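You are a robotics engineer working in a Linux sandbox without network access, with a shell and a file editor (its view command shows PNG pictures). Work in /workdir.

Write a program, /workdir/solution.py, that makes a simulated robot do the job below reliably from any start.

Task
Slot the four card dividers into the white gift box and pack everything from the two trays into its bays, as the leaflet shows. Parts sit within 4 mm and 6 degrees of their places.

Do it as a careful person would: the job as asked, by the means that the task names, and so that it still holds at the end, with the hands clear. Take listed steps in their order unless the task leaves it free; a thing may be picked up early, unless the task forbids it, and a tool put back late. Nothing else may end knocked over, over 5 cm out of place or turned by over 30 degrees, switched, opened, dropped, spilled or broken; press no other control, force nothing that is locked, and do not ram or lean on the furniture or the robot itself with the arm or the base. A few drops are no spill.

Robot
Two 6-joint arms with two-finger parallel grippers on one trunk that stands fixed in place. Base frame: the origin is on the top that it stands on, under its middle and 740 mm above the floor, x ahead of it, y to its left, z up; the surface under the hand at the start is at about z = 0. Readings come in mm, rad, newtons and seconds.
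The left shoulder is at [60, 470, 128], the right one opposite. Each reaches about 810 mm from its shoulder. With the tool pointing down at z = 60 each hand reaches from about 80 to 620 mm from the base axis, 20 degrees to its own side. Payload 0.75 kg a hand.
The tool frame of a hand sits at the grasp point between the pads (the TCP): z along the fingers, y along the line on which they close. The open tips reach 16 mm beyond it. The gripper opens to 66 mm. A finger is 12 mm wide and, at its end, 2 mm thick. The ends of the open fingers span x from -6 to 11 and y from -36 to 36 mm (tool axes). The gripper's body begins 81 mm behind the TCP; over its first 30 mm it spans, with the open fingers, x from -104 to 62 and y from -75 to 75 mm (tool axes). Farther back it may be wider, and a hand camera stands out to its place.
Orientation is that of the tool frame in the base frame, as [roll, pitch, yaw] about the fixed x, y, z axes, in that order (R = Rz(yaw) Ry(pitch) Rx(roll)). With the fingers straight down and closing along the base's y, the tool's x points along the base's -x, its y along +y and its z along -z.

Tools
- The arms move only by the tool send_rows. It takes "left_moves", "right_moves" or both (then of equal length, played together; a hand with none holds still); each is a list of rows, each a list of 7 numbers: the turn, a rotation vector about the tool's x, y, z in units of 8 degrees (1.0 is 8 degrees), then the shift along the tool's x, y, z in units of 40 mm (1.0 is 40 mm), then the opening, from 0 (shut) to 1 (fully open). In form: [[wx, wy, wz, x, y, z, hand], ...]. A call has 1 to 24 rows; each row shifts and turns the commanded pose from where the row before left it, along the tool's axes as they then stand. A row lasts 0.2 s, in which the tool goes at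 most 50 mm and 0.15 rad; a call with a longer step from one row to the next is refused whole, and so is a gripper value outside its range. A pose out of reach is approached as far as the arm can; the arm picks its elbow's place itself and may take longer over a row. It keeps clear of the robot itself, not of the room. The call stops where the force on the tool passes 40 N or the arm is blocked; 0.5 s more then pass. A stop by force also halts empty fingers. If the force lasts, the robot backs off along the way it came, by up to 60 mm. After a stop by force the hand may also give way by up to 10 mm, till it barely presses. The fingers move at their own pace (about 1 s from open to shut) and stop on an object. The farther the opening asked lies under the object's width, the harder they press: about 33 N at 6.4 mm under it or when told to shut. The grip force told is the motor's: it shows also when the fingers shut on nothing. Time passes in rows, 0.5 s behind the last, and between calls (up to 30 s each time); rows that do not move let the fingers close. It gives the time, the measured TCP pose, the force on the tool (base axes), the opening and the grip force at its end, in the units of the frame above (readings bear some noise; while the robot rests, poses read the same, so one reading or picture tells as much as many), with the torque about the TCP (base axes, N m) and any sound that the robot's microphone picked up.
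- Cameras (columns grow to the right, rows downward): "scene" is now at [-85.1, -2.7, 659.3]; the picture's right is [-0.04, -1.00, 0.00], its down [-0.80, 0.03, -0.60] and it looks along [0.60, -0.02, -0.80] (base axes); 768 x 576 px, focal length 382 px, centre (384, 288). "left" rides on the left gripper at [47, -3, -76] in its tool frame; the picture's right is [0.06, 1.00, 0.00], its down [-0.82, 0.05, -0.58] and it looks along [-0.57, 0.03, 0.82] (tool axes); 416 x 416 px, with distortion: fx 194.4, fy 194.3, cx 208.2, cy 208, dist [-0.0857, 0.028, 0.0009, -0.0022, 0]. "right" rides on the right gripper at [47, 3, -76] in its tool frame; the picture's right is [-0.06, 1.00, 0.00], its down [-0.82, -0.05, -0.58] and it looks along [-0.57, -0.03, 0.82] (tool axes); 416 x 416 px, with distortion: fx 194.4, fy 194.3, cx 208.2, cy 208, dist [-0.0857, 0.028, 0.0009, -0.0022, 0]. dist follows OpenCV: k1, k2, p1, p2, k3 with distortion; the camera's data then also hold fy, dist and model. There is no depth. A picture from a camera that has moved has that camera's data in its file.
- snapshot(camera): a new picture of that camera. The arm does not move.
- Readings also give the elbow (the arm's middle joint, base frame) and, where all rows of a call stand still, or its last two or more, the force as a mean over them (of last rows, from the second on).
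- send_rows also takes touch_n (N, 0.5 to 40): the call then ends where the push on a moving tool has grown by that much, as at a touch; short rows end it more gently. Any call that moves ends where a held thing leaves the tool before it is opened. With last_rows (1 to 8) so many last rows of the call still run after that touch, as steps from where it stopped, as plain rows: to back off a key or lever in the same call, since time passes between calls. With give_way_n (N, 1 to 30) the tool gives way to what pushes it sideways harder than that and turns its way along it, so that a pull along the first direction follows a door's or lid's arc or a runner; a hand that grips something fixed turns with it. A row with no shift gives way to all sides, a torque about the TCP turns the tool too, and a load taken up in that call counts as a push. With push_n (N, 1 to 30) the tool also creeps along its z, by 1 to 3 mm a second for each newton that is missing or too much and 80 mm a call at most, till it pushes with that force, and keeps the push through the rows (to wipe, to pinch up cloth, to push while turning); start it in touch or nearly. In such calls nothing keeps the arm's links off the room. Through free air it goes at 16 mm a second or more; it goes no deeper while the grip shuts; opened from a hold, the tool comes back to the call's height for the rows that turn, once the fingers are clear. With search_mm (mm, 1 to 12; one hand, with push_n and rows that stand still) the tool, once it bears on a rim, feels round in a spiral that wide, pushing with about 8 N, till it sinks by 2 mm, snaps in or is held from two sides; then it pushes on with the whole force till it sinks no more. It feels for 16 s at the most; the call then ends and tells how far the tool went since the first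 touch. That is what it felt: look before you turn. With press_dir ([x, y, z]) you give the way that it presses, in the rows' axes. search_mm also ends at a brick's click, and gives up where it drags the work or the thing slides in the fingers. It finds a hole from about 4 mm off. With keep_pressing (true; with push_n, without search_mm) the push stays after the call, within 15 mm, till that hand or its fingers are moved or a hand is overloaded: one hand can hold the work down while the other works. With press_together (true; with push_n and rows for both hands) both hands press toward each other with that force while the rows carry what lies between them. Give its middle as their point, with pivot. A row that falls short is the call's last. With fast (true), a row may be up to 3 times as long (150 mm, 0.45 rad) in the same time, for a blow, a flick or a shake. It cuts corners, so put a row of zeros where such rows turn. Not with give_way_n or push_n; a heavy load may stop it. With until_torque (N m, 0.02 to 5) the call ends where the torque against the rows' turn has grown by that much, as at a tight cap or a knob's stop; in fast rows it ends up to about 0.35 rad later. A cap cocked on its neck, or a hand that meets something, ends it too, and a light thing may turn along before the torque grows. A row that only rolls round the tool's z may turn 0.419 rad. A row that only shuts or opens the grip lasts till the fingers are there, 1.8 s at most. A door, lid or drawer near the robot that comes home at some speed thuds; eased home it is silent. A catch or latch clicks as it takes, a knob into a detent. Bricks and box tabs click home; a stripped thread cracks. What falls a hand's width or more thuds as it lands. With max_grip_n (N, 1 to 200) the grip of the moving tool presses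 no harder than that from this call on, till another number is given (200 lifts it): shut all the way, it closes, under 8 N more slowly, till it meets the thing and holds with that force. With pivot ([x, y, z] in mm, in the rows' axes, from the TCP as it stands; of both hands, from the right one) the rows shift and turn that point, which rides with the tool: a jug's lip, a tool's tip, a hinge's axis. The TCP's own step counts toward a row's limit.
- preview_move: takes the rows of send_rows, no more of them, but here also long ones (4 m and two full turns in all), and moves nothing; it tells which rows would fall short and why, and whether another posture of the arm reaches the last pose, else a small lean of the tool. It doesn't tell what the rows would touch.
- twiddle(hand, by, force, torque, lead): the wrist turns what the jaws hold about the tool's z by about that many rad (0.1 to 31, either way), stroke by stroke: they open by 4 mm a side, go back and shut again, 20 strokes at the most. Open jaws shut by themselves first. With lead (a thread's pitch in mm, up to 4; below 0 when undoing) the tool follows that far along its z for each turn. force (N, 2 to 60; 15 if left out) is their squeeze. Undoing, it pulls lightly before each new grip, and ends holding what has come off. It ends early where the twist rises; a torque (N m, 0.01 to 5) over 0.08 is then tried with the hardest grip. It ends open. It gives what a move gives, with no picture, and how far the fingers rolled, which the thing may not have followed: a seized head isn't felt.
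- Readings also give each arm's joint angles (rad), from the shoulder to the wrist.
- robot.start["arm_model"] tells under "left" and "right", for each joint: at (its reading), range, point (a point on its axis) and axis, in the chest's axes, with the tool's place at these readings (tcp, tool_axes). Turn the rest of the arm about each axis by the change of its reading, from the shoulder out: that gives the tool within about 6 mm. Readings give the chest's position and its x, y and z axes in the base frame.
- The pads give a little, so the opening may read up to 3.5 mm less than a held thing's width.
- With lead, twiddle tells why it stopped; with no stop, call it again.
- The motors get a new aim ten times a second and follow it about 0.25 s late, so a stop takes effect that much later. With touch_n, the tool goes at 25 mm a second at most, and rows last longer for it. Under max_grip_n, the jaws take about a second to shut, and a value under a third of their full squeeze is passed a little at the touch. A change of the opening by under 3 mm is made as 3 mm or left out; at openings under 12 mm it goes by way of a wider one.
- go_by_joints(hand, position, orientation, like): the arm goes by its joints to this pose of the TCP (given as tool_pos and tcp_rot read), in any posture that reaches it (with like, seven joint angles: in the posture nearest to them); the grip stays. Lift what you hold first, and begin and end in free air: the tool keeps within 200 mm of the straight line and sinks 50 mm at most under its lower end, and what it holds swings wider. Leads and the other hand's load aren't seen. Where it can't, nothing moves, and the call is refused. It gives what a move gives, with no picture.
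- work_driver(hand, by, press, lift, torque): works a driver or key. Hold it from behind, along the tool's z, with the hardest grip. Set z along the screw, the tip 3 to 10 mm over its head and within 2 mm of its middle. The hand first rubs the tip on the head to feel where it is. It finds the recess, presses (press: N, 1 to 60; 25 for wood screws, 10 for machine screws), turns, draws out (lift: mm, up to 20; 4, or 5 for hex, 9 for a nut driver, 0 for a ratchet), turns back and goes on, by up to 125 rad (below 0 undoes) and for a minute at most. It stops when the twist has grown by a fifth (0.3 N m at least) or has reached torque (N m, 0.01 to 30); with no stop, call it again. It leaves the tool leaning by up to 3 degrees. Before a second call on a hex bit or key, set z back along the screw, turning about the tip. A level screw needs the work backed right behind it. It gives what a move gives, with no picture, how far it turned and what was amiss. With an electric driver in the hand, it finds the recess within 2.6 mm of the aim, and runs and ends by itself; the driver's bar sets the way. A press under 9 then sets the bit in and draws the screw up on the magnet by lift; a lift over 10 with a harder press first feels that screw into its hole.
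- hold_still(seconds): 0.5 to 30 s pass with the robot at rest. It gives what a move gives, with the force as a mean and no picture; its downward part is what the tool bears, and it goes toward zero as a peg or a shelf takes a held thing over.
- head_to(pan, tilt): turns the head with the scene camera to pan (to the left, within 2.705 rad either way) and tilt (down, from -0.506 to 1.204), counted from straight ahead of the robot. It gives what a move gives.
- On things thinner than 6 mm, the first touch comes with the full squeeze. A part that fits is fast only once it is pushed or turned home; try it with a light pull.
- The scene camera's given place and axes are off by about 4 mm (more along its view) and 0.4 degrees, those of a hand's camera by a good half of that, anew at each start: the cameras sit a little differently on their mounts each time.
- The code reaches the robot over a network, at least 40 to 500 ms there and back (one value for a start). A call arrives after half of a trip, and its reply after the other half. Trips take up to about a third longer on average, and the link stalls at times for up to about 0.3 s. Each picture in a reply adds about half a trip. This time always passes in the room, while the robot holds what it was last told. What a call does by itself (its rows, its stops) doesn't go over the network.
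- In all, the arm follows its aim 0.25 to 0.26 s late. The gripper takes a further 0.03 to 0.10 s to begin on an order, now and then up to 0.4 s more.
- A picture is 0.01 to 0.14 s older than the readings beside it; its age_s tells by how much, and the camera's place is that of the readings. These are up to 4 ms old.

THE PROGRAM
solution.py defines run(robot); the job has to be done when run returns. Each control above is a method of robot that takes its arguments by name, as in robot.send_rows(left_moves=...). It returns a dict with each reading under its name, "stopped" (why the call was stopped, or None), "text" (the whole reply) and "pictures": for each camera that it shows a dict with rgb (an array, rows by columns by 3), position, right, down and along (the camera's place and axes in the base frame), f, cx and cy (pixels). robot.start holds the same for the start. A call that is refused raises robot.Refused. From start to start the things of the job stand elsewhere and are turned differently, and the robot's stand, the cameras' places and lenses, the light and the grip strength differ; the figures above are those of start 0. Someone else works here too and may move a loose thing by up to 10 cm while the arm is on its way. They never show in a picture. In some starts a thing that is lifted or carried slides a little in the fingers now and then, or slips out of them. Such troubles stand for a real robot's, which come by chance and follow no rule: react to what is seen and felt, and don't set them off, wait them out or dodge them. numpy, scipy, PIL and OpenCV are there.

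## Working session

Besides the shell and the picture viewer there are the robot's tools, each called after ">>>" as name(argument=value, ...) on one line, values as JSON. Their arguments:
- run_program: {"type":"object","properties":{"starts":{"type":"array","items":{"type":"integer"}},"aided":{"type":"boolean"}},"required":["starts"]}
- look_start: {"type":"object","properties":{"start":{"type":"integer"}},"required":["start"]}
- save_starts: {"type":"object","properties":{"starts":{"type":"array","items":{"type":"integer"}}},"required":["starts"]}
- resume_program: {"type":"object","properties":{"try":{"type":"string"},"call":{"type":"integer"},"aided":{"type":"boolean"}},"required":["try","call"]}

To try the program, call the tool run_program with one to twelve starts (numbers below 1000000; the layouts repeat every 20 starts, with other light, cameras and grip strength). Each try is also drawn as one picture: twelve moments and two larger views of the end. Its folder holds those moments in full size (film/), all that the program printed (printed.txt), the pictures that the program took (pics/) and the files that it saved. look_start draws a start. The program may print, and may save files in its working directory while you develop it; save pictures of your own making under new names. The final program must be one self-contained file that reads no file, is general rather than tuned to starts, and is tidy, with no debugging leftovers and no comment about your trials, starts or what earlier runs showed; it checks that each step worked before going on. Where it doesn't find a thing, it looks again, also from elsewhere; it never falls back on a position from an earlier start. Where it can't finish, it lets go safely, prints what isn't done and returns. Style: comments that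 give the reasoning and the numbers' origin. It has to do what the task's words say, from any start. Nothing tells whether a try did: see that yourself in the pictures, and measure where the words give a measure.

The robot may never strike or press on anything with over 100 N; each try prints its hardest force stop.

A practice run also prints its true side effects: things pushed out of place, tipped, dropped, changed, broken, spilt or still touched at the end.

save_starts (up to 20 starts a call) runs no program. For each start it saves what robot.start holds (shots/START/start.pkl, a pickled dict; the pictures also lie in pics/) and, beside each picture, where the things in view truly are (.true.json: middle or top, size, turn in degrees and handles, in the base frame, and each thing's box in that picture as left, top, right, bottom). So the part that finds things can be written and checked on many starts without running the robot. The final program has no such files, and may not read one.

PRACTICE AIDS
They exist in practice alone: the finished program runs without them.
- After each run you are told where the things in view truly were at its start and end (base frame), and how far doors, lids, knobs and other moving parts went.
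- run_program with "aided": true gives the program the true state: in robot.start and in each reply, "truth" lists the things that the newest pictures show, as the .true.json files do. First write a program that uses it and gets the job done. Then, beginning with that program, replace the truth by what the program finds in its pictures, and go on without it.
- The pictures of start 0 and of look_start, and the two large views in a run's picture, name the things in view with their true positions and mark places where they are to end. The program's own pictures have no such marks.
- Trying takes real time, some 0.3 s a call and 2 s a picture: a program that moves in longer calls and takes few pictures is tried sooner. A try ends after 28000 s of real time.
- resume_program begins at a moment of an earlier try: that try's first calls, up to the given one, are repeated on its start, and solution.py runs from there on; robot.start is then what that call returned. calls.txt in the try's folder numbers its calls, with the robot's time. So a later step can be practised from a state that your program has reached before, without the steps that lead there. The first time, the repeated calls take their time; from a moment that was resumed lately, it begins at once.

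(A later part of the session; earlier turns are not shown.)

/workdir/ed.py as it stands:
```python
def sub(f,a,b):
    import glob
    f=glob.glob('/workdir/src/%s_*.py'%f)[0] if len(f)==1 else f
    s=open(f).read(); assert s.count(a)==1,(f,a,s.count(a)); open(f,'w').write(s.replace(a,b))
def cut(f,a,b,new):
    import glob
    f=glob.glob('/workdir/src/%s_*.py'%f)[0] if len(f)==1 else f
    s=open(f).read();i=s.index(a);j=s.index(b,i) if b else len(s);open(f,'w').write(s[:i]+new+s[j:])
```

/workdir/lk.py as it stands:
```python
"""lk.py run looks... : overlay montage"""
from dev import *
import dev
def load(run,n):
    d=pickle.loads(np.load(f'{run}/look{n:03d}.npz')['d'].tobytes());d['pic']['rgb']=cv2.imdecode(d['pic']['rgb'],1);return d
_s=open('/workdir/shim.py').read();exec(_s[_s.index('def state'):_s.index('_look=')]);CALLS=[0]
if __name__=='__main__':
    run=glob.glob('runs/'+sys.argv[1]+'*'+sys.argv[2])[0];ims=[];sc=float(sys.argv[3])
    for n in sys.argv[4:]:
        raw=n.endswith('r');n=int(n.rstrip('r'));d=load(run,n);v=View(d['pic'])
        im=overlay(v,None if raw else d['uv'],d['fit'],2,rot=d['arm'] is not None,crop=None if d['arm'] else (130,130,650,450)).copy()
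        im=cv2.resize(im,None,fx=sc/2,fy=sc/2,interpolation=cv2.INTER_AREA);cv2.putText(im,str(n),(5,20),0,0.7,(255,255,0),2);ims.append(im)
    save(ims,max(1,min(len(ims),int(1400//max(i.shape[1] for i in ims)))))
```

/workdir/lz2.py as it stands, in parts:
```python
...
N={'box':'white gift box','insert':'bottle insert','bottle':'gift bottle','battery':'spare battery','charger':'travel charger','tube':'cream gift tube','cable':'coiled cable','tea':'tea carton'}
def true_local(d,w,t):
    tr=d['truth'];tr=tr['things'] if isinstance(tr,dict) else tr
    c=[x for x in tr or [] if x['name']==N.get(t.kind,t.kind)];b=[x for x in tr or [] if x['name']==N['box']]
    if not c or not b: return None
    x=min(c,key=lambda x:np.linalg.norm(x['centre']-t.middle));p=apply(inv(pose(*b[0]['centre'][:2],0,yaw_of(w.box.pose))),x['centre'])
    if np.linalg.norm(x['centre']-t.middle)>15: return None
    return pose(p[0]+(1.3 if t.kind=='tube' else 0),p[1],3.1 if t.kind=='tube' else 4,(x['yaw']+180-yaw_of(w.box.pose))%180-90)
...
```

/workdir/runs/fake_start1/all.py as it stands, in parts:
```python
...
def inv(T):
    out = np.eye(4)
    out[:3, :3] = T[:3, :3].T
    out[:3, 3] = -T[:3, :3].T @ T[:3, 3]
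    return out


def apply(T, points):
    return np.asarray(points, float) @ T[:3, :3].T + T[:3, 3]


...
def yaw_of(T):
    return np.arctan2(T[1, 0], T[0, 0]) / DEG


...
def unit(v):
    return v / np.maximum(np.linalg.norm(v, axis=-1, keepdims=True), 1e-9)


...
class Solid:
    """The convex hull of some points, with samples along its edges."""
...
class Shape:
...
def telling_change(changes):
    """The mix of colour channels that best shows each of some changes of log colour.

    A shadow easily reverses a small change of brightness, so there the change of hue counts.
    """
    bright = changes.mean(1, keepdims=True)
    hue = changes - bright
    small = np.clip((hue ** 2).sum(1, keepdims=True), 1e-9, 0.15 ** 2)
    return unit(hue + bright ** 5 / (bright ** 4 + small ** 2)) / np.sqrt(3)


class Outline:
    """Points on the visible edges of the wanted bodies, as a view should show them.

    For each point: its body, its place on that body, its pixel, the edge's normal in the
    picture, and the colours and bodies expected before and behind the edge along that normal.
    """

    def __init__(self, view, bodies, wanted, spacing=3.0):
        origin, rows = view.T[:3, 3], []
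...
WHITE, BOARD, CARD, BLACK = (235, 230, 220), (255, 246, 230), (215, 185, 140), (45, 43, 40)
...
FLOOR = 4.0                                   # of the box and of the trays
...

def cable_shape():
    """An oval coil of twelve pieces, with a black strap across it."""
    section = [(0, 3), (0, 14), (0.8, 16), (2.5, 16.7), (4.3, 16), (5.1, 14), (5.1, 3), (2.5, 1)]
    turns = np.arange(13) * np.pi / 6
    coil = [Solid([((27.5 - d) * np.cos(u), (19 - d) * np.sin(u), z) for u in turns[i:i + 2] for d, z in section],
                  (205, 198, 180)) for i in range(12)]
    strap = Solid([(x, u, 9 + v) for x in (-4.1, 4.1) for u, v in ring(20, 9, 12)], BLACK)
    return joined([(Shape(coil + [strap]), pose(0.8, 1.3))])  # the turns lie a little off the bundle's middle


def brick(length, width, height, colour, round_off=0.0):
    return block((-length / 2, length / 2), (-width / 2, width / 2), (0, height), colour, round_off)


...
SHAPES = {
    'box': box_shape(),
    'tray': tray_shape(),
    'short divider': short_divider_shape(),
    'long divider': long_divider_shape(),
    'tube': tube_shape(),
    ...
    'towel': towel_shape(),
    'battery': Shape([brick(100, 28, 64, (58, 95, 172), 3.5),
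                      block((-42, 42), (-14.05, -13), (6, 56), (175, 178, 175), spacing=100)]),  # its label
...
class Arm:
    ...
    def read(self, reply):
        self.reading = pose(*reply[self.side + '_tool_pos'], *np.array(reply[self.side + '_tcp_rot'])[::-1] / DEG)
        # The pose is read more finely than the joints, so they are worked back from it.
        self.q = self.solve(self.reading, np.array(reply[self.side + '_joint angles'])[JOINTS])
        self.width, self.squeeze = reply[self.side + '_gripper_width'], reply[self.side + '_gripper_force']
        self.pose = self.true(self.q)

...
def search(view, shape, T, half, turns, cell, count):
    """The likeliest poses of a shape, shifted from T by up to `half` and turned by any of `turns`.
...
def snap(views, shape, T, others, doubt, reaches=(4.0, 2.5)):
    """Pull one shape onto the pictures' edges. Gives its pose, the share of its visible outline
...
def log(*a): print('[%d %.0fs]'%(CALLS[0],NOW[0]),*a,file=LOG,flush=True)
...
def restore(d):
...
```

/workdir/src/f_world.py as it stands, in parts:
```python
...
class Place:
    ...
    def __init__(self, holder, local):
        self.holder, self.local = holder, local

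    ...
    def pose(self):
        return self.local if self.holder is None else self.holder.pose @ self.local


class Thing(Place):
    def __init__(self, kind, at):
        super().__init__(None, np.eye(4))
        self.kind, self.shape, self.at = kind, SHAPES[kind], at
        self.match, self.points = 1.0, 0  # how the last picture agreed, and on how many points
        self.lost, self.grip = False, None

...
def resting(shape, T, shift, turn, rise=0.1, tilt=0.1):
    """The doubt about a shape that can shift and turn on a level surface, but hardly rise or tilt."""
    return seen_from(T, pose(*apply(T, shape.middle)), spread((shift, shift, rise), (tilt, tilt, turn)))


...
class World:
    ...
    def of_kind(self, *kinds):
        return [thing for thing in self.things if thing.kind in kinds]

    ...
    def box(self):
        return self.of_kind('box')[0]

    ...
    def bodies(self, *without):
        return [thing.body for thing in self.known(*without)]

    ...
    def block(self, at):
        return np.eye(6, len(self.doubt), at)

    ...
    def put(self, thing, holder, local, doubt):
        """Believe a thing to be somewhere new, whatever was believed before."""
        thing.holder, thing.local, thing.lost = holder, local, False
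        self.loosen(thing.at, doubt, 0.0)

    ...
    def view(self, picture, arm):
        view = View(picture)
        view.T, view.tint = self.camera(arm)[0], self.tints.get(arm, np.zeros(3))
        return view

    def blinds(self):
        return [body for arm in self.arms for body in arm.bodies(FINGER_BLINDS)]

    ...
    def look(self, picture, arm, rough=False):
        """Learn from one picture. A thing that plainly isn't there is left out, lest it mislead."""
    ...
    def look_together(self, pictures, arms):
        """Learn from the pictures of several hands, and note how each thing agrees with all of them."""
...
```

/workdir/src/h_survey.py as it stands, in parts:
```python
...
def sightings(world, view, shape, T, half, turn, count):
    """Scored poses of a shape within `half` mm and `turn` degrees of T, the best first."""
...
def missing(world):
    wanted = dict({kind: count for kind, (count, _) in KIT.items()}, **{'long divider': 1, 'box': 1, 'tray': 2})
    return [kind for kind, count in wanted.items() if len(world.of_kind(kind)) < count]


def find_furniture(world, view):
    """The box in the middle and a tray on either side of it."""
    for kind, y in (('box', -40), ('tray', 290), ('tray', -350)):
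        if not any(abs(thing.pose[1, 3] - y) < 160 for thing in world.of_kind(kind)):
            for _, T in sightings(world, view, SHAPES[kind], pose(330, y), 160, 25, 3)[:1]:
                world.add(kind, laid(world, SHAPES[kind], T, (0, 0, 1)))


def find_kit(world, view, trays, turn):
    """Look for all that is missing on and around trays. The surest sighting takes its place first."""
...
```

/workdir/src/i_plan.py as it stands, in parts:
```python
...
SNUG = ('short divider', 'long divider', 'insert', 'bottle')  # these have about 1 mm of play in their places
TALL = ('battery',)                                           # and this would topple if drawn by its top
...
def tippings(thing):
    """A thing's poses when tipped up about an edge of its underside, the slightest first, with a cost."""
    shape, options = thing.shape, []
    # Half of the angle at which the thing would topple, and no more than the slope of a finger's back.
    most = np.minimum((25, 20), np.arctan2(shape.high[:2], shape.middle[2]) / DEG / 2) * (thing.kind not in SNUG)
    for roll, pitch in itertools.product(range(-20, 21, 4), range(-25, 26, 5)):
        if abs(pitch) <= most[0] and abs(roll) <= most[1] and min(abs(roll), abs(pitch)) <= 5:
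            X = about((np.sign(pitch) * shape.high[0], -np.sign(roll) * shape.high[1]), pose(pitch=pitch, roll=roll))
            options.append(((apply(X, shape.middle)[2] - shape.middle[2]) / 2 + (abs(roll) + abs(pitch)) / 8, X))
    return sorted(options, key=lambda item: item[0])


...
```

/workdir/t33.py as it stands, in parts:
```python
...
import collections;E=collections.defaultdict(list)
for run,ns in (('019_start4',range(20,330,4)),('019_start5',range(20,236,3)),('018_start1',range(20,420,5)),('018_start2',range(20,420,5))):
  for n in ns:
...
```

View /workdir/v/a.png

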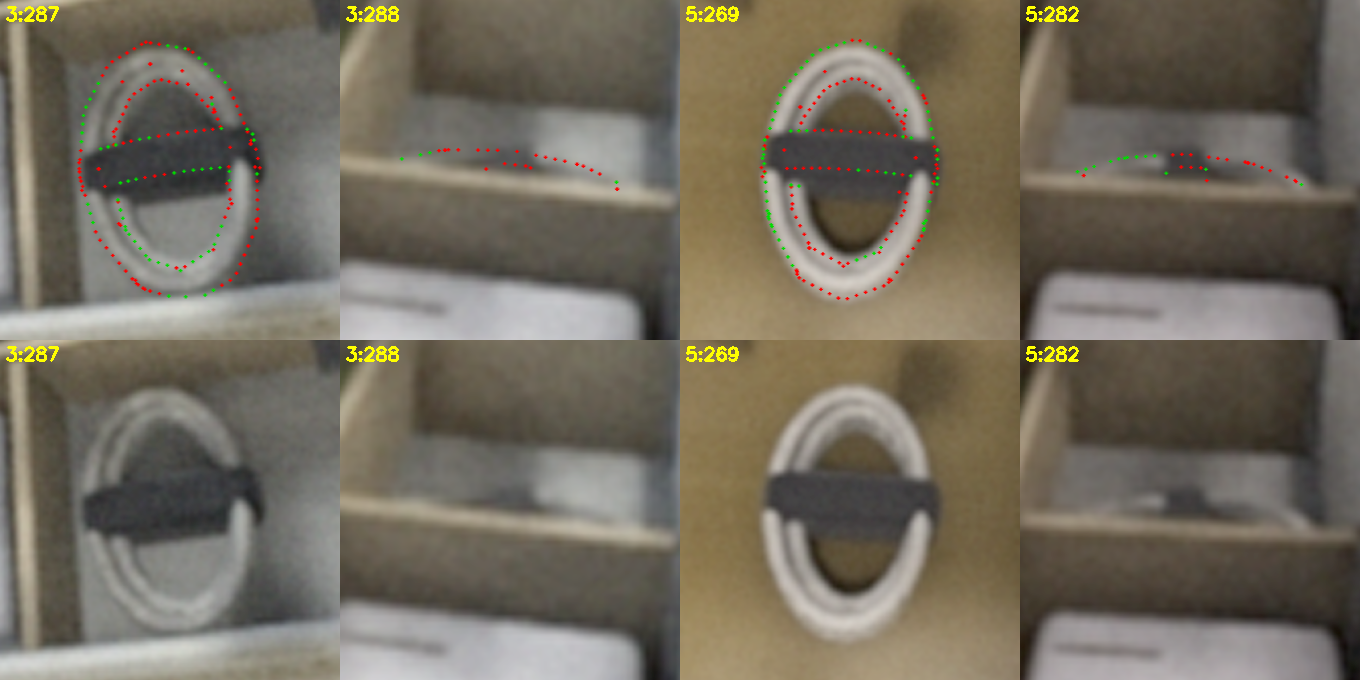

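```bash
cd /workdir && cat > t50.py <<'E'
"""fit shape parameters on recorded views of a resting thing"""
from lz2 import *
import re
def gather(kind,runs,least=90,every=1):
    C=[]
    for run in runs:
        L=[]
        for l in open(f'runs/{run}/log.txt'):
            m=re.match(r'\[(\d+) \S+ look (\d+) (\w+)',l)
            if m: L.append(m.groups())
            m=re.match(r'\[(\d+) \S+  follow '+kind[:5],l)
            if not m: continue
            for n in {a:int(n) for c,n,a in L if c==m.group(1)}.values():
                d=load('runs/'+run,n);w=restore(d['after']);arm=next(x for x in w.arms if x.side==d['arm'])
                t=max(w.of_kind(kind),key=lambda t:t.points)
                tr=d['truth'];tr=tr['things'] if isinstance(tr,dict) else tr
                c=[x for x in tr or [] if x['name']==N.get(kind,kind)];b=[x for x in tr or [] if x['name']==N['box']]
                if t.points<least or not c: continue
                x=min(c,key=lambda x:np.linalg.norm(x['centre']-t.middle))
                where='hand' if isinstance(t.holder,Arm) else 'table' if t.holder is None else t.holder.kind
                p=np.array(x['centre'],float)-((b[0]['centre']-w.box.middle) if b else 0)
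                C.append(dict(v=w.view(d['pic'],arm),T=t.pose,others=w.bodies(t)+w.blinds(),p=p,where=where,run=run,n=n,hasbox=bool(b)))
    return C[::every]
def score(shape,C,mid,verbose=False):
    R=[]
    for c in C:
        T,m,n=snap([c['v']],shape,c['T'],c['others'],resting(shape,c['T'],1.5,1.5,0.3 if c['where']!='hand' else 1,0.5))
        R.append(np.r_[m,n,(mid-apply(inv(T),c['p']))])
    R=np.array(R)
    if verbose:
        for k in sorted({c['where'] for c in C}):
            a=R[[c['where']==k for c in C]];print('  ',k,len(a),'match %.2f min %.2f pts %d'%(a[:,0].mean(),a[:,0].min(),a[:,1].mean()),'est-true',a[:,2:].mean(0).round(1),'sd',a[:,2:].std(0).round(1))
    return R[:,0].mean()
def descend(make,P,steps,C,mid,rounds=2):
    best=score(make(**P),C,mid,True)
    for r in range(rounds):
        for k,s in steps.items():
            for sg in (1,-1):
                moved=False
                while True:
                    Q=dict(P,**{k:P[k]+sg*s});v=score(make(**Q),C,mid)
                    if v>best+0.001: best,P,moved=v,Q,True
                    else: break
                if moved: break
        print('%.3f'%best,{k:round(v,2) for k,v in P.items()},flush=True)
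    score(make(**P),C,mid,True);return P
def cable(rx,ry,cx,cy,ix,iy,jx,jy,h,sw,sl,sh,sx,sy,g):
    turns=np.arange(13)*np.pi/6
    def section(u):
        o=np.array([cx+rx*np.cos(u),cy+ry*np.sin(u)]);i=np.array([jx+ix*np.cos(u),jy+iy*np.sin(u)]);d=unit(i-o)
        return [(*p,z) for a,s in ((o,d),(i,-d)) for p,z in ((a,3),(a,h-2),(a+s,h),(a+s,1))]
    coil=[Solid(section(turns[i])+section(turns[i+1]),np.array((205,198,180))*g) for i in range(12)]
    return Shape(coil+[block((sx-sw,sx+sw),(sy-sl,sy+sl),(0.7,sh),BLACK,2)])
if __name__=='__main__':
    C=gather('cable',['021_start3','021_start4','021_start5','021_start6','018_start1','018_start2'])
    print(len(C));mid=np.array([0,0,9.])
    score(SHAPES['cable'],C,mid,True)
    P=dict(rx=27,ry=18.5,cx=0.5,cy=1,ix=20,iy=12,jx=0,jy=-0.5,h=16.5,sw=4.1,sl=20,sh=18,sx=0,sy=0,g=1)
    descend(cable,P,dict(rx=.5,ry=.5,cx=.4,cy=.4,ix=.7,iy=.7,jx=.6,jy=.6,h=.7,sw=.3,sl=.6,sh=.7,g=.1),C[::2],mid)
E
time python3 t50.py
```

```text
77
   box 8 match 0.43 min 0.36 pts 187 est-true [-0.9 -0.6 -0. ] sd [0.5 0.6 0.1]
   hand 34 match 0.37 min 0.30 pts 198 est-true [-0.5  0.1 -1.2] sd [1.  0.8 1. ]
   table 16 match 0.39 min 0.32 pts 195 est-true [-1.1  0.5 -0.4] sd [0.5 0.4 0.3]
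   tray 19 match 0.53 min 0.14 pts 197 est-true [-2.8  0.6 -0.3] sd [13.7  3.5  0.5]
   box 5 match 0.53 min 0.49 pts 270 est-true [-0.6 -0.4  0.2] sd [0.3 0.4 0.1]
   hand 16 match 0.40 min 0.33 pts 254 est-true [-1.1  0.1  1. ] sd [0.7 0.6 0.7]
   table 8 match 0.49 min 0.43 pts 267 est-true [-0.6  0.6 -0. ] sd [0.5 0.4 0.2]
   tray 10 match 0.56 min 0.52 pts 265 est-true [ 0.4 -0.3  0.6] sd [0.7 0.8 0.4]
0.545 {'rx': 27.5, 'ry': 18.5, 'cx': -0.3, 'cy': 1.4, 'ix': 20, 'iy': 12, 'jx': 0, 'jy': -0.5, 'h': 16.5, 'sw': 4.7, 'sl': 18.8, 'sh': 17.3, 'sx': 0, 'sy': 0, 'g': 1.1}
0.565 {'rx': 27.5, 'ry': 18.5, 'cx': 0.1, 'cy': 1.0, 'ix': 20, 'iy': 12, 'jx': 0.6, 'jy': -1.1, 'h': 16.5, 'sw': 5.0, 'sl': 18.8, 'sh': 17.3, 'sx': 0, 'sy': 0, 'g': 1.1}
   box 5 match 0.61 min 0.59 pts 272 est-true [-0.3 -0.2  0.1] sd [0.3 0.4 0.1]
   hand 16 match 0.48 min 0.43 pts 255 est-true [-0.8  0.3  0.5] sd [0.5 0.6 0.7]
   table 8 match 0.66 min 0.53 pts 265 est-true [-0.7  0.8 -0.1] sd [0.4 0.4 0.2]
   tray 10 match 0.60 min 0.54 pts 260 est-true [ 0.5 -0.2  0.2] sd [0.7 0.8 0.4]
real	0m35.627s
user	0m35.685s
sys	0m0.100s
```

```bash
cd /workdir && python3 - <<'E'
from ed import *
cut('c','def cable_shape','def brick','''def cable_shape():
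    """An oval coil of twelve pieces with a black strap across it. As a spiral, it is thicker on one side."""
    def section(turn):
        way = np.array([np.cos(turn), np.sin(turn)])
        outer, inner = (27.5, 18.5) * way + (0, 1), (20, 12) * way + (0.5, -1)
        return [(*spot, z) for side, top in ((outer, outer - way), (inner, inner + way))
                for spot, z in ((top, 1), (side, 3), (side, 14.5), (top, 16.5))]
    coil = [Solid(section(k * np.pi / 6) + section((k + 1) * np.pi / 6), (225, 218, 198)) for k in range(12)]
    return Shape(coil + [block((-4.9, 4.9), (-19.3, 19.3), (0.7, 17.3), BLACK, 2)])


''')
E
cat > t51.py <<'E'
from t50 import *
def battery(l,w,h,r,g,lx,l0,l1,c):
    return Shape([brick(l,w,h,np.array((58+c,95+c/2,172))*g,r),block((-lx,lx),(-w/2-.05,-13),(l0,l1),(175,178,175),spacing=100)])
C=gather('battery',['021_start3','021_start4','021_start5','021_start6'])
print(len(C));mid=np.array([0,0,32.])
C=[c for i,c in enumerate(C) if c['where']=='box' or i%3==0]
print([(c['run'][-1],c['n']) for c in C if c['where']=='box'])
P=dict(l=100,w=28,h=64,r=3.5,g=1,lx=42,l0=6,l1=56,c=0)
descend(battery,P,dict(r=.8,g=.1,c=8,lx=2,l0=2,l1=2,l=.6,w=.4,h=.5),C,mid)
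E
time python3 t51.py
```

```text
132
[('3', 356), ('3', 377), ('4', 360), ('4', 380), ('5', 348), ('5', 350), ('5', 351), ('5', 352), ('5', 363), ('5', 384), ('6', 391), ('6', 415)]
   box 12 match 0.58 min 0.43 pts 124 est-true [-1.  -0.5 -0.3] sd [1.7 0.7 0.5]
   hand 24 match 0.71 min 0.48 pts 126 est-true [ 0.5 -0.5 -2. ] sd [0.5 0.8 0.7]
   table 9 match 0.89 min 0.82 pts 126 est-true [-0.4  0.3 -0.8] sd [0.3 0.6 0.2]
   tray 8 match 0.90 min 0.86 pts 125 est-true [ 0.6  1.  -0.5] sd [0.7 0.9 0.4]
0.827 {'l': 101.8, 'w': 28, 'h': 64, 'r': 5.1, 'g': 1.2, 'lx': 42, 'l0': 6, 'l1': 56, 'c': 8}
0.827 {'l': 101.8, 'w': 28, 'h': 64, 'r': 5.1, 'g': 1.2, 'lx': 42, 'l0': 6, 'l1': 56, 'c': 8}
   box 12 match 0.66 min 0.52 pts 126 est-true [-0.5 -0.3 -0.4] sd [1.5 0.5 0.5]
   hand 24 match 0.82 min 0.71 pts 128 est-true [ 1.  -0.4 -1.3] sd [0.5 0.9 0.4]
   table 9 match 0.97 min 0.93 pts 127 est-true [ 0.2  0.3 -0.7] sd [0.3 0.6 0.3]
   tray 8 match 0.94 min 0.91 pts 127 est-true [ 1.   0.9 -0.1] sd [0.7 0.9 0.4]
real	0m19.124s
user	0m19.054s
sys	0m0.188s
```

```bash
cd /workdir && python3 - <<'E'
from ed import *
sub('c',"brick(100, 28, 64, (58, 95, 172), 3.5)","brick(100.5, 28, 64, (72, 110, 195), 4.6)")
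E
rm -f v/a.png && python3 lz3.py battery 340 021:3:356 021:3:377 021:4:380 021:6:391 021:3:356r 021:3:377r 021:4:380r 021:6:391r
```

```text
021:3:356 [ 0.3  -0.57 -0.55 -0.21  0.17 -0.61] 4.135261697013532
021:3:377 [ 0.03  0.73 -0.22 -0.15  0.27 -0.01] 4.0745861141265145
021:4:380 [ 1.26  0.09  0.16  0.03 -0.28 -1.83] 4.090707443992242
021:6:391 [ 0.78 -0.01 -0.69  0.03  0.27 -0.33] 4.087095004439865
021:3:356r [ 0.3  -0.57 -0.55 -0.21  0.17 -0.61] 4.135261697013532
021:3:377r [ 0.03  0.73 -0.22 -0.15  0.27 -0.01] 4.0745861141265145
021:4:380r [ 1.26  0.09  0.16  0.03 -0.28 -1.83] 4.090707443992242
021:6:391r [ 0.78 -0.01 -0.69  0.03  0.27 -0.33] 4.087095004439865
```

View /workdir/v/a.png

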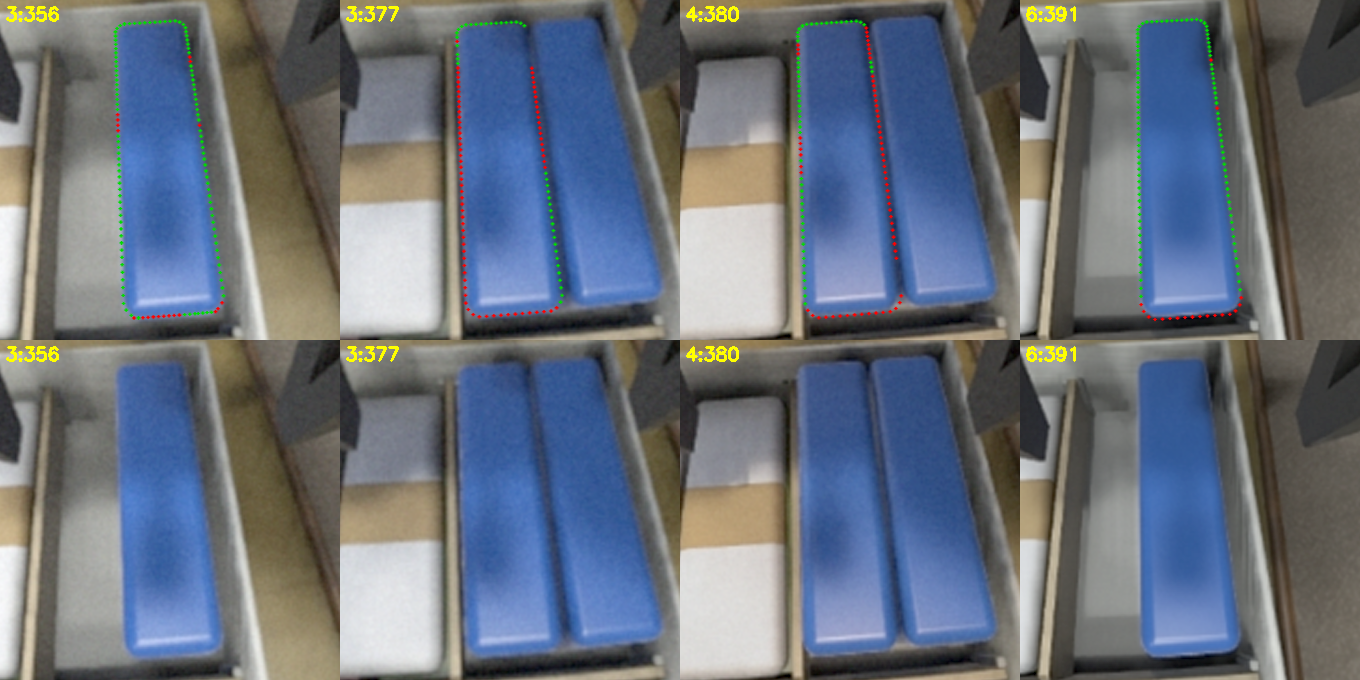

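```bash
cd /workdir && head -20 dev.py; cat > t52.py <<'E'
from t50 import *
import dev
RUNS=['021_start3','021_start4','021_start5','021_start6']
CC={k:gather(k,RUNS,60) for k in ('battery','tea','bottle')}
for k in CC: CC[k]=[c for i,c in enumerate(CC[k]) if c['where']=='box' or i%3==0]
mids={'battery':(0,0,32.),'tea':(0,0,15.),'bottle':(0,0,42.)}
for name,f in (('base',lambda h:np.clip(h,1e-9,0.15**2)),('cubic',lambda h:np.clip(h,1e-9,0.15**2)+2*h*h),('strong',lambda h:np.clip(h,1e-9,0.15**2)+10*h**3)):
    def tc(changes):
        bright = changes.mean(1, keepdims=True);hue = changes - bright
        small=f((hue ** 2).sum(1, keepdims=True))
        return unit(hue + bright ** 5 / (bright ** 4 + small ** 2)) / np.sqrt(3)
    Outline.__init__.__globals__['telling_change']=tc
    for k in CC: print(name,k);score(SHAPES[k],CC[k],np.array(mids[k]),True)
E
time python3 t52.py
```

```text
import glob,pickle,json,sys,time
from PIL import Image
exec(compile(''.join(open(f).read() for f in sorted(glob.glob('/workdir/src/[a-y]_*.py'))),'all','exec'))
open('/workdir/all','w').write(''.join(open(f).read() for f in sorted(glob.glob('/workdir/src/[a-y]_*.py'))))
np.set_printoptions(precision=2, suppress=True, linewidth=170)
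def loadpic(path):
    d=json.load(open(path.replace('.png','.json'))); d['rgb']=np.array(Image.open(path).convert('RGB')); return d
def overlay(view,ol,good=None,scale=3,crop=None,rot=False):
    im=cv2.resize(view.rgb,None,fx=scale,fy=scale,interpolation=cv2.INTER_CUBIC)
    if ol is not None:
      for i,p in enumerate(getattr(ol,'uv',ol)):
        g=1 if good is None else good[i]
        cv2.circle(im,tuple(int(k) for k in np.round(((p+0.5)*scale-0.5)*16)),int(12),(0,220,0) if g>0.4 else (255,0,0),-1,cv2.LINE_AA,4)
    if crop: im=im[crop[1]*scale:crop[3]*scale,crop[0]*scale:crop[2]*scale]
    return im[::-1,::-1] if rot else im
def save(ims,cols,name='v/a.png'):
    h=max(i.shape[0] for i in ims);w=max(i.shape[1] for i in ims)
    W=np.zeros((h*((len(ims)+cols-1)//cols),w*cols,3),np.uint8)
    for k,i in enumerate(ims): W[(k//cols)*h:(k//cols)*h+i.shape[0],(k%cols)*w:(k%cols)*w+i.shape[1]]=i
    Image.fromarray(W).save(name)
base battery
   box 12 match 0.64 min 0.43 pts 126 est-true [-0.8 -0.4 -0.4] sd [1.6 0.6 0.5]
   hand 28 match 0.81 min 0.74 pts 123 est-true [ 0.7 -1.1 -1.1] sd [0.9 1.3 0.6]
   table 11 match 0.93 min 0.87 pts 128 est-true [-0.1  0.4 -0.6] sd [0.3 0.6 0.3]
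   tray 8 match 0.94 min 0.88 pts 128 est-true [ 0.6  1.  -0.2] sd [0.8 0.8 0.3]
base tea
   box 4 match 0.90 min 0.86 pts 95 est-true [-0.1 -0.3  0.1] sd [0.4 0.5 0.1]
   hand 6 match 0.75 min 0.64 pts 118 est-true [ 0.2 -0.4 -0.9] sd [0.3 0.7 0.9]
   tray 4 match 0.89 min 0.82 pts 102 est-true [-0.2  0.4 -0.4] sd [0.4 0.4 0.5]
base bottle
   hand 31 match 0.53 min 0.32 pts 137 est-true [ 0.  -0.6 -0.4] sd [0.7 1.1 1. ]
   insert 3 match 0.65 min 0.60 pts 110 est-true [-0.3 -0.7 -0. ] sd [0.2 0.3 0.1]
   tray 8 match 0.78 min 0.73 pts 147 est-true [-1.3  0.2  1. ] sd [1.1 0.4 0.4]
cubic battery
   box 12 match 0.65 min 0.49 pts 126 est-true [-0.5 -0.3 -0.5] sd [1.3 0.5 0.4]
   hand 28 match 0.82 min 0.66 pts 123 est-true [ 0.7 -1.  -1.1] sd [0.8 1.2 0.6]
   table 11 match 0.95 min 0.91 pts 128 est-true [-0.   0.5 -0.5] sd [0.3 0.6 0.3]
   tray 8 match 0.91 min 0.83 pts 128 est-true [ 0.6  1.  -0.4] sd [0.7 0.8 0.4]
cubic tea
   box 4 match 0.90 min 0.86 pts 95 est-true [-0.1 -0.3  0.1] sd [0.4 0.5 0.1]
   hand 6 match 0.78 min 0.67 pts 118 est-true [ 0.1 -0.3 -0.7] sd [0.3 0.6 0.8]
   tray 4 match 0.92 min 0.87 pts 102 est-true [-0.2  0.4 -0.4] sd [0.4 0.5 0.5]
cubic bottle
   hand 31 match 0.52 min 0.28 pts 137 est-true [-0.  -0.6 -0.3] sd [0.7 1.1 1. ]
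   insert 3 match 0.65 min 0.61 pts 110 est-true [-0.3 -0.7 -0. ] sd [0.2 0.4 0.1]
   tray 8 match 0.80 min 0.74 pts 147 est-true [-1.3  0.2  1. ] sd [1.1 0.4 0.4]
strong battery
   box 12 match 0.69 min 0.50 pts 126 est-true [-0.5 -0.2 -0.5] sd [1.2 0.4 0.4]
   hand 28 match 0.83 min 0.69 pts 123 est-true [ 0.7 -1.  -1.1] sd [0.8 1.1 0.6]
   table 11 match 0.95 min 0.91 pts 128 est-true [-0.   0.5 -0.5] sd [0.3 0.6 0.3]
   tray 8 match 0.91 min 0.81 pts 128 est-true [ 0.6  1.  -0.4] sd [0.7 0.8 0.4]
strong tea
   box 4 match 0.79 min 0.71 pts 95 est-true [-0.1 -0.3  0.1] sd [0.4 0.5 0.1]
   hand 6 match 0.71 min 0.52 pts 118 est-true [ 0.2 -0.3 -0.8] sd [0.3 0.6 0.6]
   tray 4 match 0.81 min 0.74 pts 102 est-true [-0.2  0.4 -0.4] sd [0.4 0.5 0.5]
strong bottle
   hand 31 match 0.52 min 0.29 pts 137 est-true [-0.  -0.6 -0.3] sd [0.7 1.1 0.9]
   insert 3 match 0.65 min 0.60 pts 110 est-true [-0.3 -0.7 -0. ] sd [0.2 0.4 0.1]
   tray 8 match 0.81 min 0.75 pts 147 est-true [-1.3  0.2  1. ] sd [1.1 0.4 0.4]
real	0m6.814s
user	0m6.447s
sys	0m0.498s
```

```bash
cd /workdir && rm -f v/a.png && python3 lz3.py battery 340 021:5:348 021:5:349 021:5:363 021:5:384 021:5:348r 021:5:349r 021:5:363r 021:5:384r; grep -n -A12 -B6 "look 348" runs/021_start5/log.txt | cut -c1-150
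```

```text
021:5:348 [-2.37 -0.78 -0.13 -0.15 -0.5  -0.67] 4.441475679637746
021:5:349 [-2.39 -0.58 -0.47  0.01 -0.57 -0.65] 4.370092204624311
021:5:363 [-2.47 -0.71 -0.1   0.03 -0.37 -0.09] 4.350473862623161
021:5:384 [-3.17  0.36  0.   -0.05 -0.34 -0.44] 4.2729022168753925
021:5:348r [-2.37 -0.78 -0.13 -0.15 -0.5  -0.67] 4.441475679637746
021:5:349r [-2.39 -0.58 -0.47  0.01 -0.57 -0.65] 4.370092204624311
021:5:363r [-2.47 -0.71 -0.1   0.03 -0.37 -0.09] 4.350473862623161
021:5:384r [-3.17  0.36  0.   -0.05 -0.34 -0.44] 4.2729022168753925
869-[1144 1963s] inspect z 43.6 off [ 1.1 -0.4  0.1 -0.8  0.   0. ] miss 1.1 slid 0.6 inhand [ 0.3 -1.8 -0.6]
870-[1151 1974s] look 346 right fit 0.75 innov 0.2 0.17 
871-[1151 1974s] look 347 left fit 0.77 innov 0.1 0.04 
872-[1151 1974s]  follow batte 0.43/164 on 0.79 TRUE [  33.2 -103.3   39.6] yaw 0 tilt 1 est [  33.5 -105.7   38. ]
873-[1151 1974s] inspect z 5.4 off [ 0.2  0.   0.1 -0.3  0.1 -0.1] miss 0.5 slid 0.4 inhand [ 0.1 -1.6 -0.6]
874-[1153 1976s]  opened TRUE [  33.2 -103.3   35.6] yaw 0 tilt 0 est [  33.5 -105.5   37.3]
875:[1158 1982s] look 348 right fit 0.85 innov 0.3 0.07 
876-[1158 1982s] look 349 left fit 0.77 innov 0.1 0.03 
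877-[1158 1982s]  follow batte 0.54/166 on 0.80 TRUE [  33.2 -103.3   35.6] yaw 0 tilt 0 est [  30.5 -103.9   35.5]
878-[1158 1982s] PLACED battery 0.54/166 [-2.4  4.3 -0.5  0.1 -0.7 -0.1]
879-[1158 1982s] route 0.0 s [  33.2 -108.2    4. ]
880-[1159 1988s] == take battery right [ 360.5 -143.3   35.9] grip [ 0.  0. 66.] [0. 0. 0.]
881-[1161 1989s] look 350 right fit 0.84 innov 0.3 0.06 
882-[1161 1989s]  follow batte 0.64/114 on 0.84 TRUE [  33.2 -103.3   35.6] yaw 0 tilt 0 est [  29.8 -104.2   35.5]
883-[1165 1995s] look 351 right fit 0.83 innov 0.1 0.14 
884-[1165 1995s]  follow batte 0.64/120 on 0.82 TRUE [  33.2 -103.3   35.7] yaw 0 tilt 0 est [  31.1 -104.3   35.6]
885-[1169 2001s] look 352 right fit 0.81 innov 0.2 0.05 
886-[1169 2001s]  follow batte 0.48/123 on 0.78 TRUE [  33.2 -103.3   35.6] yaw 0 tilt 0 est [  29.8 -104.5   35.7]
887-[1170 2003s] gripped 27.7 24.1 [-4.3  0.2  0.5  0.6  4.9  0.1]
```

View /workdir/v/a.png

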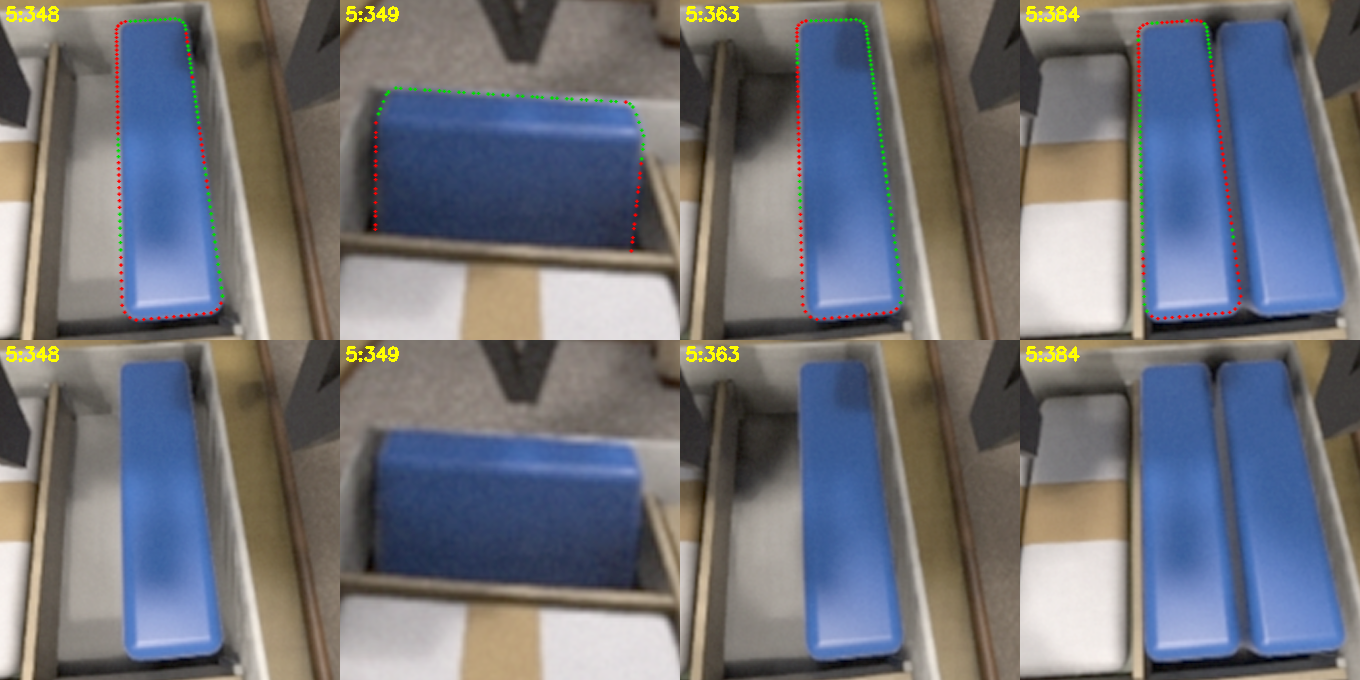

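```bash
cd /workdir && cat > t34.py <<'E'
"""accuracy of re-finding loose things in the box from a perturbed prior"""
from lz2 import *
import collections,re,dev
CASES=[]
for run in ('019_start4','019_start5','018_start1','018_start2','021_start3','021_start4','021_start5','021_start6'):
  L=[]
  for l in open(f'runs/{run}/log.txt'):
    m=re.match(r'\[(\d+) \S+ look (\d+) (\w+)',l)
    if m: L.append(m.groups())
    m=re.match(r'\[(\d+) \S+ (PLACED|EASED) (tube|charger|cable|tea|battery)',l)
    if m:
        try: CASES.append((m.group(3),[load('runs/'+run,n) for n in {a:int(n) for c,n,a in L if c==m.group(1)}.values()]))
        except Exception: pass
def refind(kinds=None):
  E=collections.defaultdict(list);rng=np.random.default_rng(1)
  for kind,D in CASES:
    for k in range(4) if not kinds or kind in kinds else ():
        w=restore(D[0]['before']);arms=[next(x for x in w.arms if x.side==d['arm']) for d in D]
        t=min(w.of_kind(kind),key=lambda t:np.linalg.norm((t.middle-apply(arms[0].pose,(0,0,16)))[:2]))
        if t.holder is not w.box: break
        for u in w.things:
            if u.holder is w.box and u.kind not in SNUG and true_local(D[0],w,u) is not None: u.local=true_local(D[0],w,u)
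        X=t.local@pose(*rng.normal(0,1.7,2),0,rng.normal(0,1));w.put(t,w.box,X,resting(t.shape,X,2,2,0.3,0.4))
        w.look_together([d['pic'] for d in D],arms);T=true_local(D[0],w,t)
        if T is not None: E[kind].append(np.r_[(t.local-T)[:2,3],t.match,t.points])
  for k in sorted(E): a=np.array(E[k]);print(' ',k,len(a),'mean',a.mean(0)[:3],'sd',a.std(0)[:2],'max',np.abs(a[:,:2]).max(0),'minmatch %.2f'%a[:,2].min())
def variant(*pairs):
    s=open('/workdir/src/b_view.py').read()
    for a,b in pairs: assert a in s,a;s=s.replace(a,b)
    exec(s,dev.__dict__)
if __name__=='__main__': refind()
E
cat > t53.py <<'E'
from t34 import *
print('base');refind()
print('max');variant(("colour[:0:-1].mean(2) > np.log(110)","colour[:0:-1].max(2) > np.log(125)"));refind(['battery','tea'])
print('cubic');variant(("small = np.clip((hue ** 2).sum(1, keepdims=True), 1e-9, 0.15 ** 2)","h=(hue ** 2).sum(1, keepdims=True);small = np.clip(h, 1e-9, 0.15 ** 2)+2*h*h"));refind(['battery','tea'])
print('step');variant(("small = np.clip((hue ** 2).sum(1, keepdims=True), 1e-9, 0.15 ** 2)","h=(hue ** 2).sum(1, keepdims=True);small = np.clip(h, 1e-9, 0.15 ** 2)+1.0*(h>0.25)"));refind()
E
time python3 t53.py
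```

```text
base
  battery 52 mean [-0.42 -0.12  0.69] sd [1.5  0.78] max [5.05 3.14] minmatch 0.51
  cable 32 mean [-0.58 -0.45  0.58] sd [0.48 0.45] max [1.22 1.32] minmatch 0.53
  charger 68 mean [-0.72  0.35  0.82] sd [0.37 0.58] max [1.53 1.59] minmatch 0.70
  tea 28 mean [-0.22 -0.05  0.85] sd [0.42 0.45] max [0.91 1.01] minmatch 0.80
  tube 104 mean [0.69 0.19 0.71] sd [0.66 0.68] max [2.8  2.68] minmatch 0.51
max
  battery 52 mean [-0.46 -0.21  0.68] sd [1.56 0.65] max [5.07 3.18] minmatch 0.50
  tea 28 mean [-0.22 -0.05  0.84] sd [0.42 0.44] max [0.94 1.  ] minmatch 0.80
cubic
  battery 52 mean [-0.13 -0.27  0.71] sd [1.15 0.49] max [3.7  1.24] minmatch 0.55
  tea 28 mean [-0.23 -0.04  0.85] sd [0.43 0.44] max [0.98 1.  ] minmatch 0.81
step
  battery 52 mean [ 0.1  -0.28  0.77] sd [0.42 0.5 ] max [0.96 1.17] minmatch 0.62
  cable 32 mean [-0.58 -0.45  0.58] sd [0.48 0.44] max [1.24 1.32] minmatch 0.53
  charger 68 mean [-0.72  0.35  0.82] sd [0.38 0.58] max [1.53 1.59] minmatch 0.70
  tea 28 mean [-0.22 -0.05  0.82] sd [0.43 0.45] max [0.97 1.01] minmatch 0.75
  tube 104 mean [0.69 0.19 0.71] sd [0.66 0.68] max [2.8  2.68] minmatch 0.52
real	3m35.183s
user	7m4.113s
sys	0m2.204s
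```

```bash
cd /workdir && python3 - <<'E'
from ed import *
cut('b','    A shadow easily reverses','class Outline','''    A shadow easily reverses a small change of brightness, so there the change of hue counts.
    Deep shade reverses a large one too, so a strong change of hue counts alone.
    """
    bright = changes.mean(1, keepdims=True)
    hue = changes - bright
    size = np.linalg.norm(hue, axis=1, keepdims=True)
    share = (size < 0.53) * bright ** 4 / (bright ** 4 + np.clip(size, 1e-4, 0.15) ** 4)
    return unit(hue + share * bright) / np.sqrt(3)


''')
sub('i',"* (thing.kind not in SNUG)\n    for roll","* (thing.kind not in SNUG + TALL)\n    for roll")
E
ls shots | tr '\n' ' '; ls runs | tr '\n' ' ' | cut -c1-900
cat > t54.py <<'E'
"""survey regression on the first scene picture of recorded runs"""
from lk import *
for run in sorted(glob.glob('runs/0[12]*_start*'))[-int(sys.argv[1]):]:
    try: d=load(run,0)
    except Exception: continue
    if d['arm']: continue
    w=restore(d['before']);w.things=[];w.doubt=w.doubt[:54,:54];p=d['pic']
    find_furniture(w,w.view(p,None));find_kit(w,w.look(p,None),w.of_kind('tray'),12);w.look(p,None)
    print(run,missing(w),' '.join('%s:%.2f'%(t.kind[:4],t.match) for t in sorted(w.things,key=lambda t:t.match)[:5]),flush=True)
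E
time python3 t54.py 16
```

```text
0 1 10 11 12 13 14 15 16 17 18 19 2 3 4 5 6 7 8 9 003_start0 004_start0 005_start0 005_start19 006_start0 006_start19 006_start7 007_start0 007_start7 008_start0 008_start7 009_start0 009_start1 009_start2 009_start3 009_start4 009_start5 010_start2 010_start5 011_start2 012_start2 013_start2 014_start2 014_start5 014_start7 015_start2 015_start5 016_start0 016_start1 016_start10 016_start19 016_start3 016_start4 016_start6 016_start7 016_start8 016_start9 017_start1 017_start2 018_start1 018_start2 019_start3 019_start4 019_start5 019_start6 020_start5 021_start3 021_start4 021_start5 021_start6 022_start6 023_start6 fake_start1 fake_start2 
runs/016_start9 ['charger'] towe:0.63 tea:0.64 box:0.66 towe:0.72 shor:0.72
runs/018_start1 ['charger'] tea:0.57 towe:0.65 tray:0.67 towe:0.70 box:0.75
runs/018_start2 [] tea:0.62 towe:0.63 box:0.71 bott:0.73 cabl:0.75
runs/019_start3 ['tube', 'dental kit', 'comb', 'cotton buds', 'tea', 'towel', 'bottle', 'tray'] box:0.71 batt:0.73 shor:0.80 cabl:0.80 shor:0.83
runs/019_start4 ['charger'] towe:0.64 tea:0.64 box:0.66 towe:0.66 shor:0.68
runs/019_start5 [] tea:0.63 tray:0.71 towe:0.72 towe:0.74 box:0.76
runs/019_start6 [] tea:0.65 bott:0.69 towe:0.76 towe:0.76 bott:0.77
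runs/021_start3 ['tube', 'dental kit', 'comb', 'cotton buds', 'tea', 'towel', 'bottle', 'tray'] box:0.72 batt:0.74 cabl:0.80 shor:0.81 shor:0.83
runs/021_start4 ['charger'] tea:0.63 towe:0.64 box:0.66 towe:0.66 shor:0.69
runs/021_start5 [] tea:0.62 tray:0.70 towe:0.74 towe:0.75 box:0.76
runs/021_start6 [] tea:0.68 bott:0.69 towe:0.74 towe:0.76 bott:0.77
real	0m43.947s
user	0m47.489s
sys	0m0.372s
```

```bash
cd /workdir && cat > t55.py <<'E'
from lk import *
for run in ('021_start3','021_start4','018_start1','016_start9'):
    for n in range(3):
        d=load('runs/'+run,n);w=restore(d['after']);print(run,n,d['arm'],len(w.things),missing(w)[:3] if n else '',[ (t.kind,t.pose[:2,3].round()) for t in w.things[:3]] if not n else '')
E
python3 t55.py; head -5 runs/021_start3/log.txt
```

```text
021_start3 0 None 2  [('box', array([340., -78.])), ('tray', array([352., 261.]))]
021_start3 1 None 12 ['tube', 'dental kit', 'comb'] 
021_start3 2 None 13 ['tube', 'dental kit', 'comb'] 
021_start4 0 None 3  [('box', array([365., -38.])), ('tray', array([356., 264.])), ('tray', array([ 358., -343.]))]
021_start4 1 None 22 ['charger'] 
021_start4 2 None 22 ['charger'] 
018_start1 0 None 3  [('box', array([343., -44.])), ('tray', array([358., 256.])), ('tray', array([ 353., -336.]))]
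018_start1 1 None 23 [] 
018_start1 2 left 23 [] 
016_start9 0 None 3  [('box', array([331., -41.])), ('tray', array([344., 249.])), ('tray', array([ 337., -333.]))]
016_start9 1 None 23 [] 
016_start9 2 left 23 [] 
[5 9s] look 0 scene fit 0.72 innov 4.8 0.52 
[5 9s] look 1 scene fit 0.80 innov 0.2 0.04 
[6 9s] look 2 scene fit 0.80 innov 2.1 0.23 
[6 9s] look 3 scene fit 0.82 innov 0.3 0.01 
[8 18s] look 4 left fit 0.68 innov 5.4 1.77 
```

```bash
cd /workdir && cat > t55.py <<'E'
from lk import *
d=load('runs/021_start3',0);w=restore(d['before']);w.things=[];w.doubt=w.doubt[:54,:54];p=d['pic'];v=w.view(p,None)
F=restore(load('runs/021_start3',3)['after']);print([(t.pose[:2,3],yaw_of(t.pose)) for t in F.of_kind('tray')])
sh=SHAPES['tray'];step=min(12,200/sh.radius);turns=np.arange(-int(25/step),int(25/step)+1)*step
for sc,X in search(v,sh,pose(330,-350),160,turns,4,8):
    Y,m,n=snap([v],sh,X,w.blinds(),resting(sh,X,4,3));print('%.2f'%sc,X[:2,3],'%.1f'%yaw_of(X),'->',Y[:2,3],'%.1f %.2f %d'%(yaw_of(Y),m,n))
for run in ('021_start4','018_start1','016_start9'):
    d=load('runs/'+run,0);w=restore(d['before']);w.things=[];w.doubt=w.doubt[:54,:54];p=d['pic']
    find_furniture(w,w.view(p,None));v=w.look(p,None)
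    F=pickle.load(open(f'runs/{run}/cp00.pkl','rb'));F=restore(F[0]);print(run,[t.pose[:2,3] for t in F.of_kind('charger')])
    sh=SHAPES['charger']
    for tray in w.of_kind('tray'):
        print([(round(float(s),2),X[:2,3].round()) for s,X in sightings(w,v,sh,pose(*tray.pose[:2,3],FLOOR,yaw_of(tray.pose)),140,12,5)])
E
python3 t55.py
```

```text
[(array([352.15, 262.11]), np.float64(-1.3796228320707984)), (array([ 354.06, -386.59]), np.float64(-0.15356259840703376))]
0.22 [ 378. -194.] 1.0 -> [ 376.57 -195.13] -0.6 0.31 226
0.17 [ 370. -242.] -3.1 -> [ 370.99 -246.49] -5.2 0.24 231
0.16 [ 370. -302.] -3.1 -> [ 369.69 -302.19] -3.0 0.28 232
0.13 [ 366. -398.] 0.0 -> [ 364.04 -400.15] 2.1 0.29 233
0.13 [ 362. -334.] -7.1 -> [ 362.9  -332.45] -6.8 0.24 230
0.12 [ 366. -382.] -1.0 -> [ 365.78 -388.93] -1.7 0.54 233
0.12 [ 426. -306.] -1.0 -> [ 426.49 -305.31] -0.8 0.17 212
0.12 [ 402. -194.] 8.1 -> [ 400.34 -194.3 ] 6.8 0.16 220
021_start4 [array([255.79, 258.56]), array([320.1 , 258.56])]
[(1.11, array([257., 260.])), (1.1, array([257., 261.])), (0.67, array([282., 306.])), (0.61, array([318., 306.]))]
[(0.88, array([ 257., -313.]))]
018_start1 [array([255.12, 247.15]), array([319.43, 245.84])]
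[]
[]Traceback (most recent call last):
  File "/workdir/t55.py", line 10, in <module>
    F=pickle.load(open(f'runs/{run}/cp00.pkl','rb'));F=restore(F[0]);print(run,[t.pose[:2,3] for t in F.of_kind('charger')])
                                                               ~^^^
KeyError: 0
```

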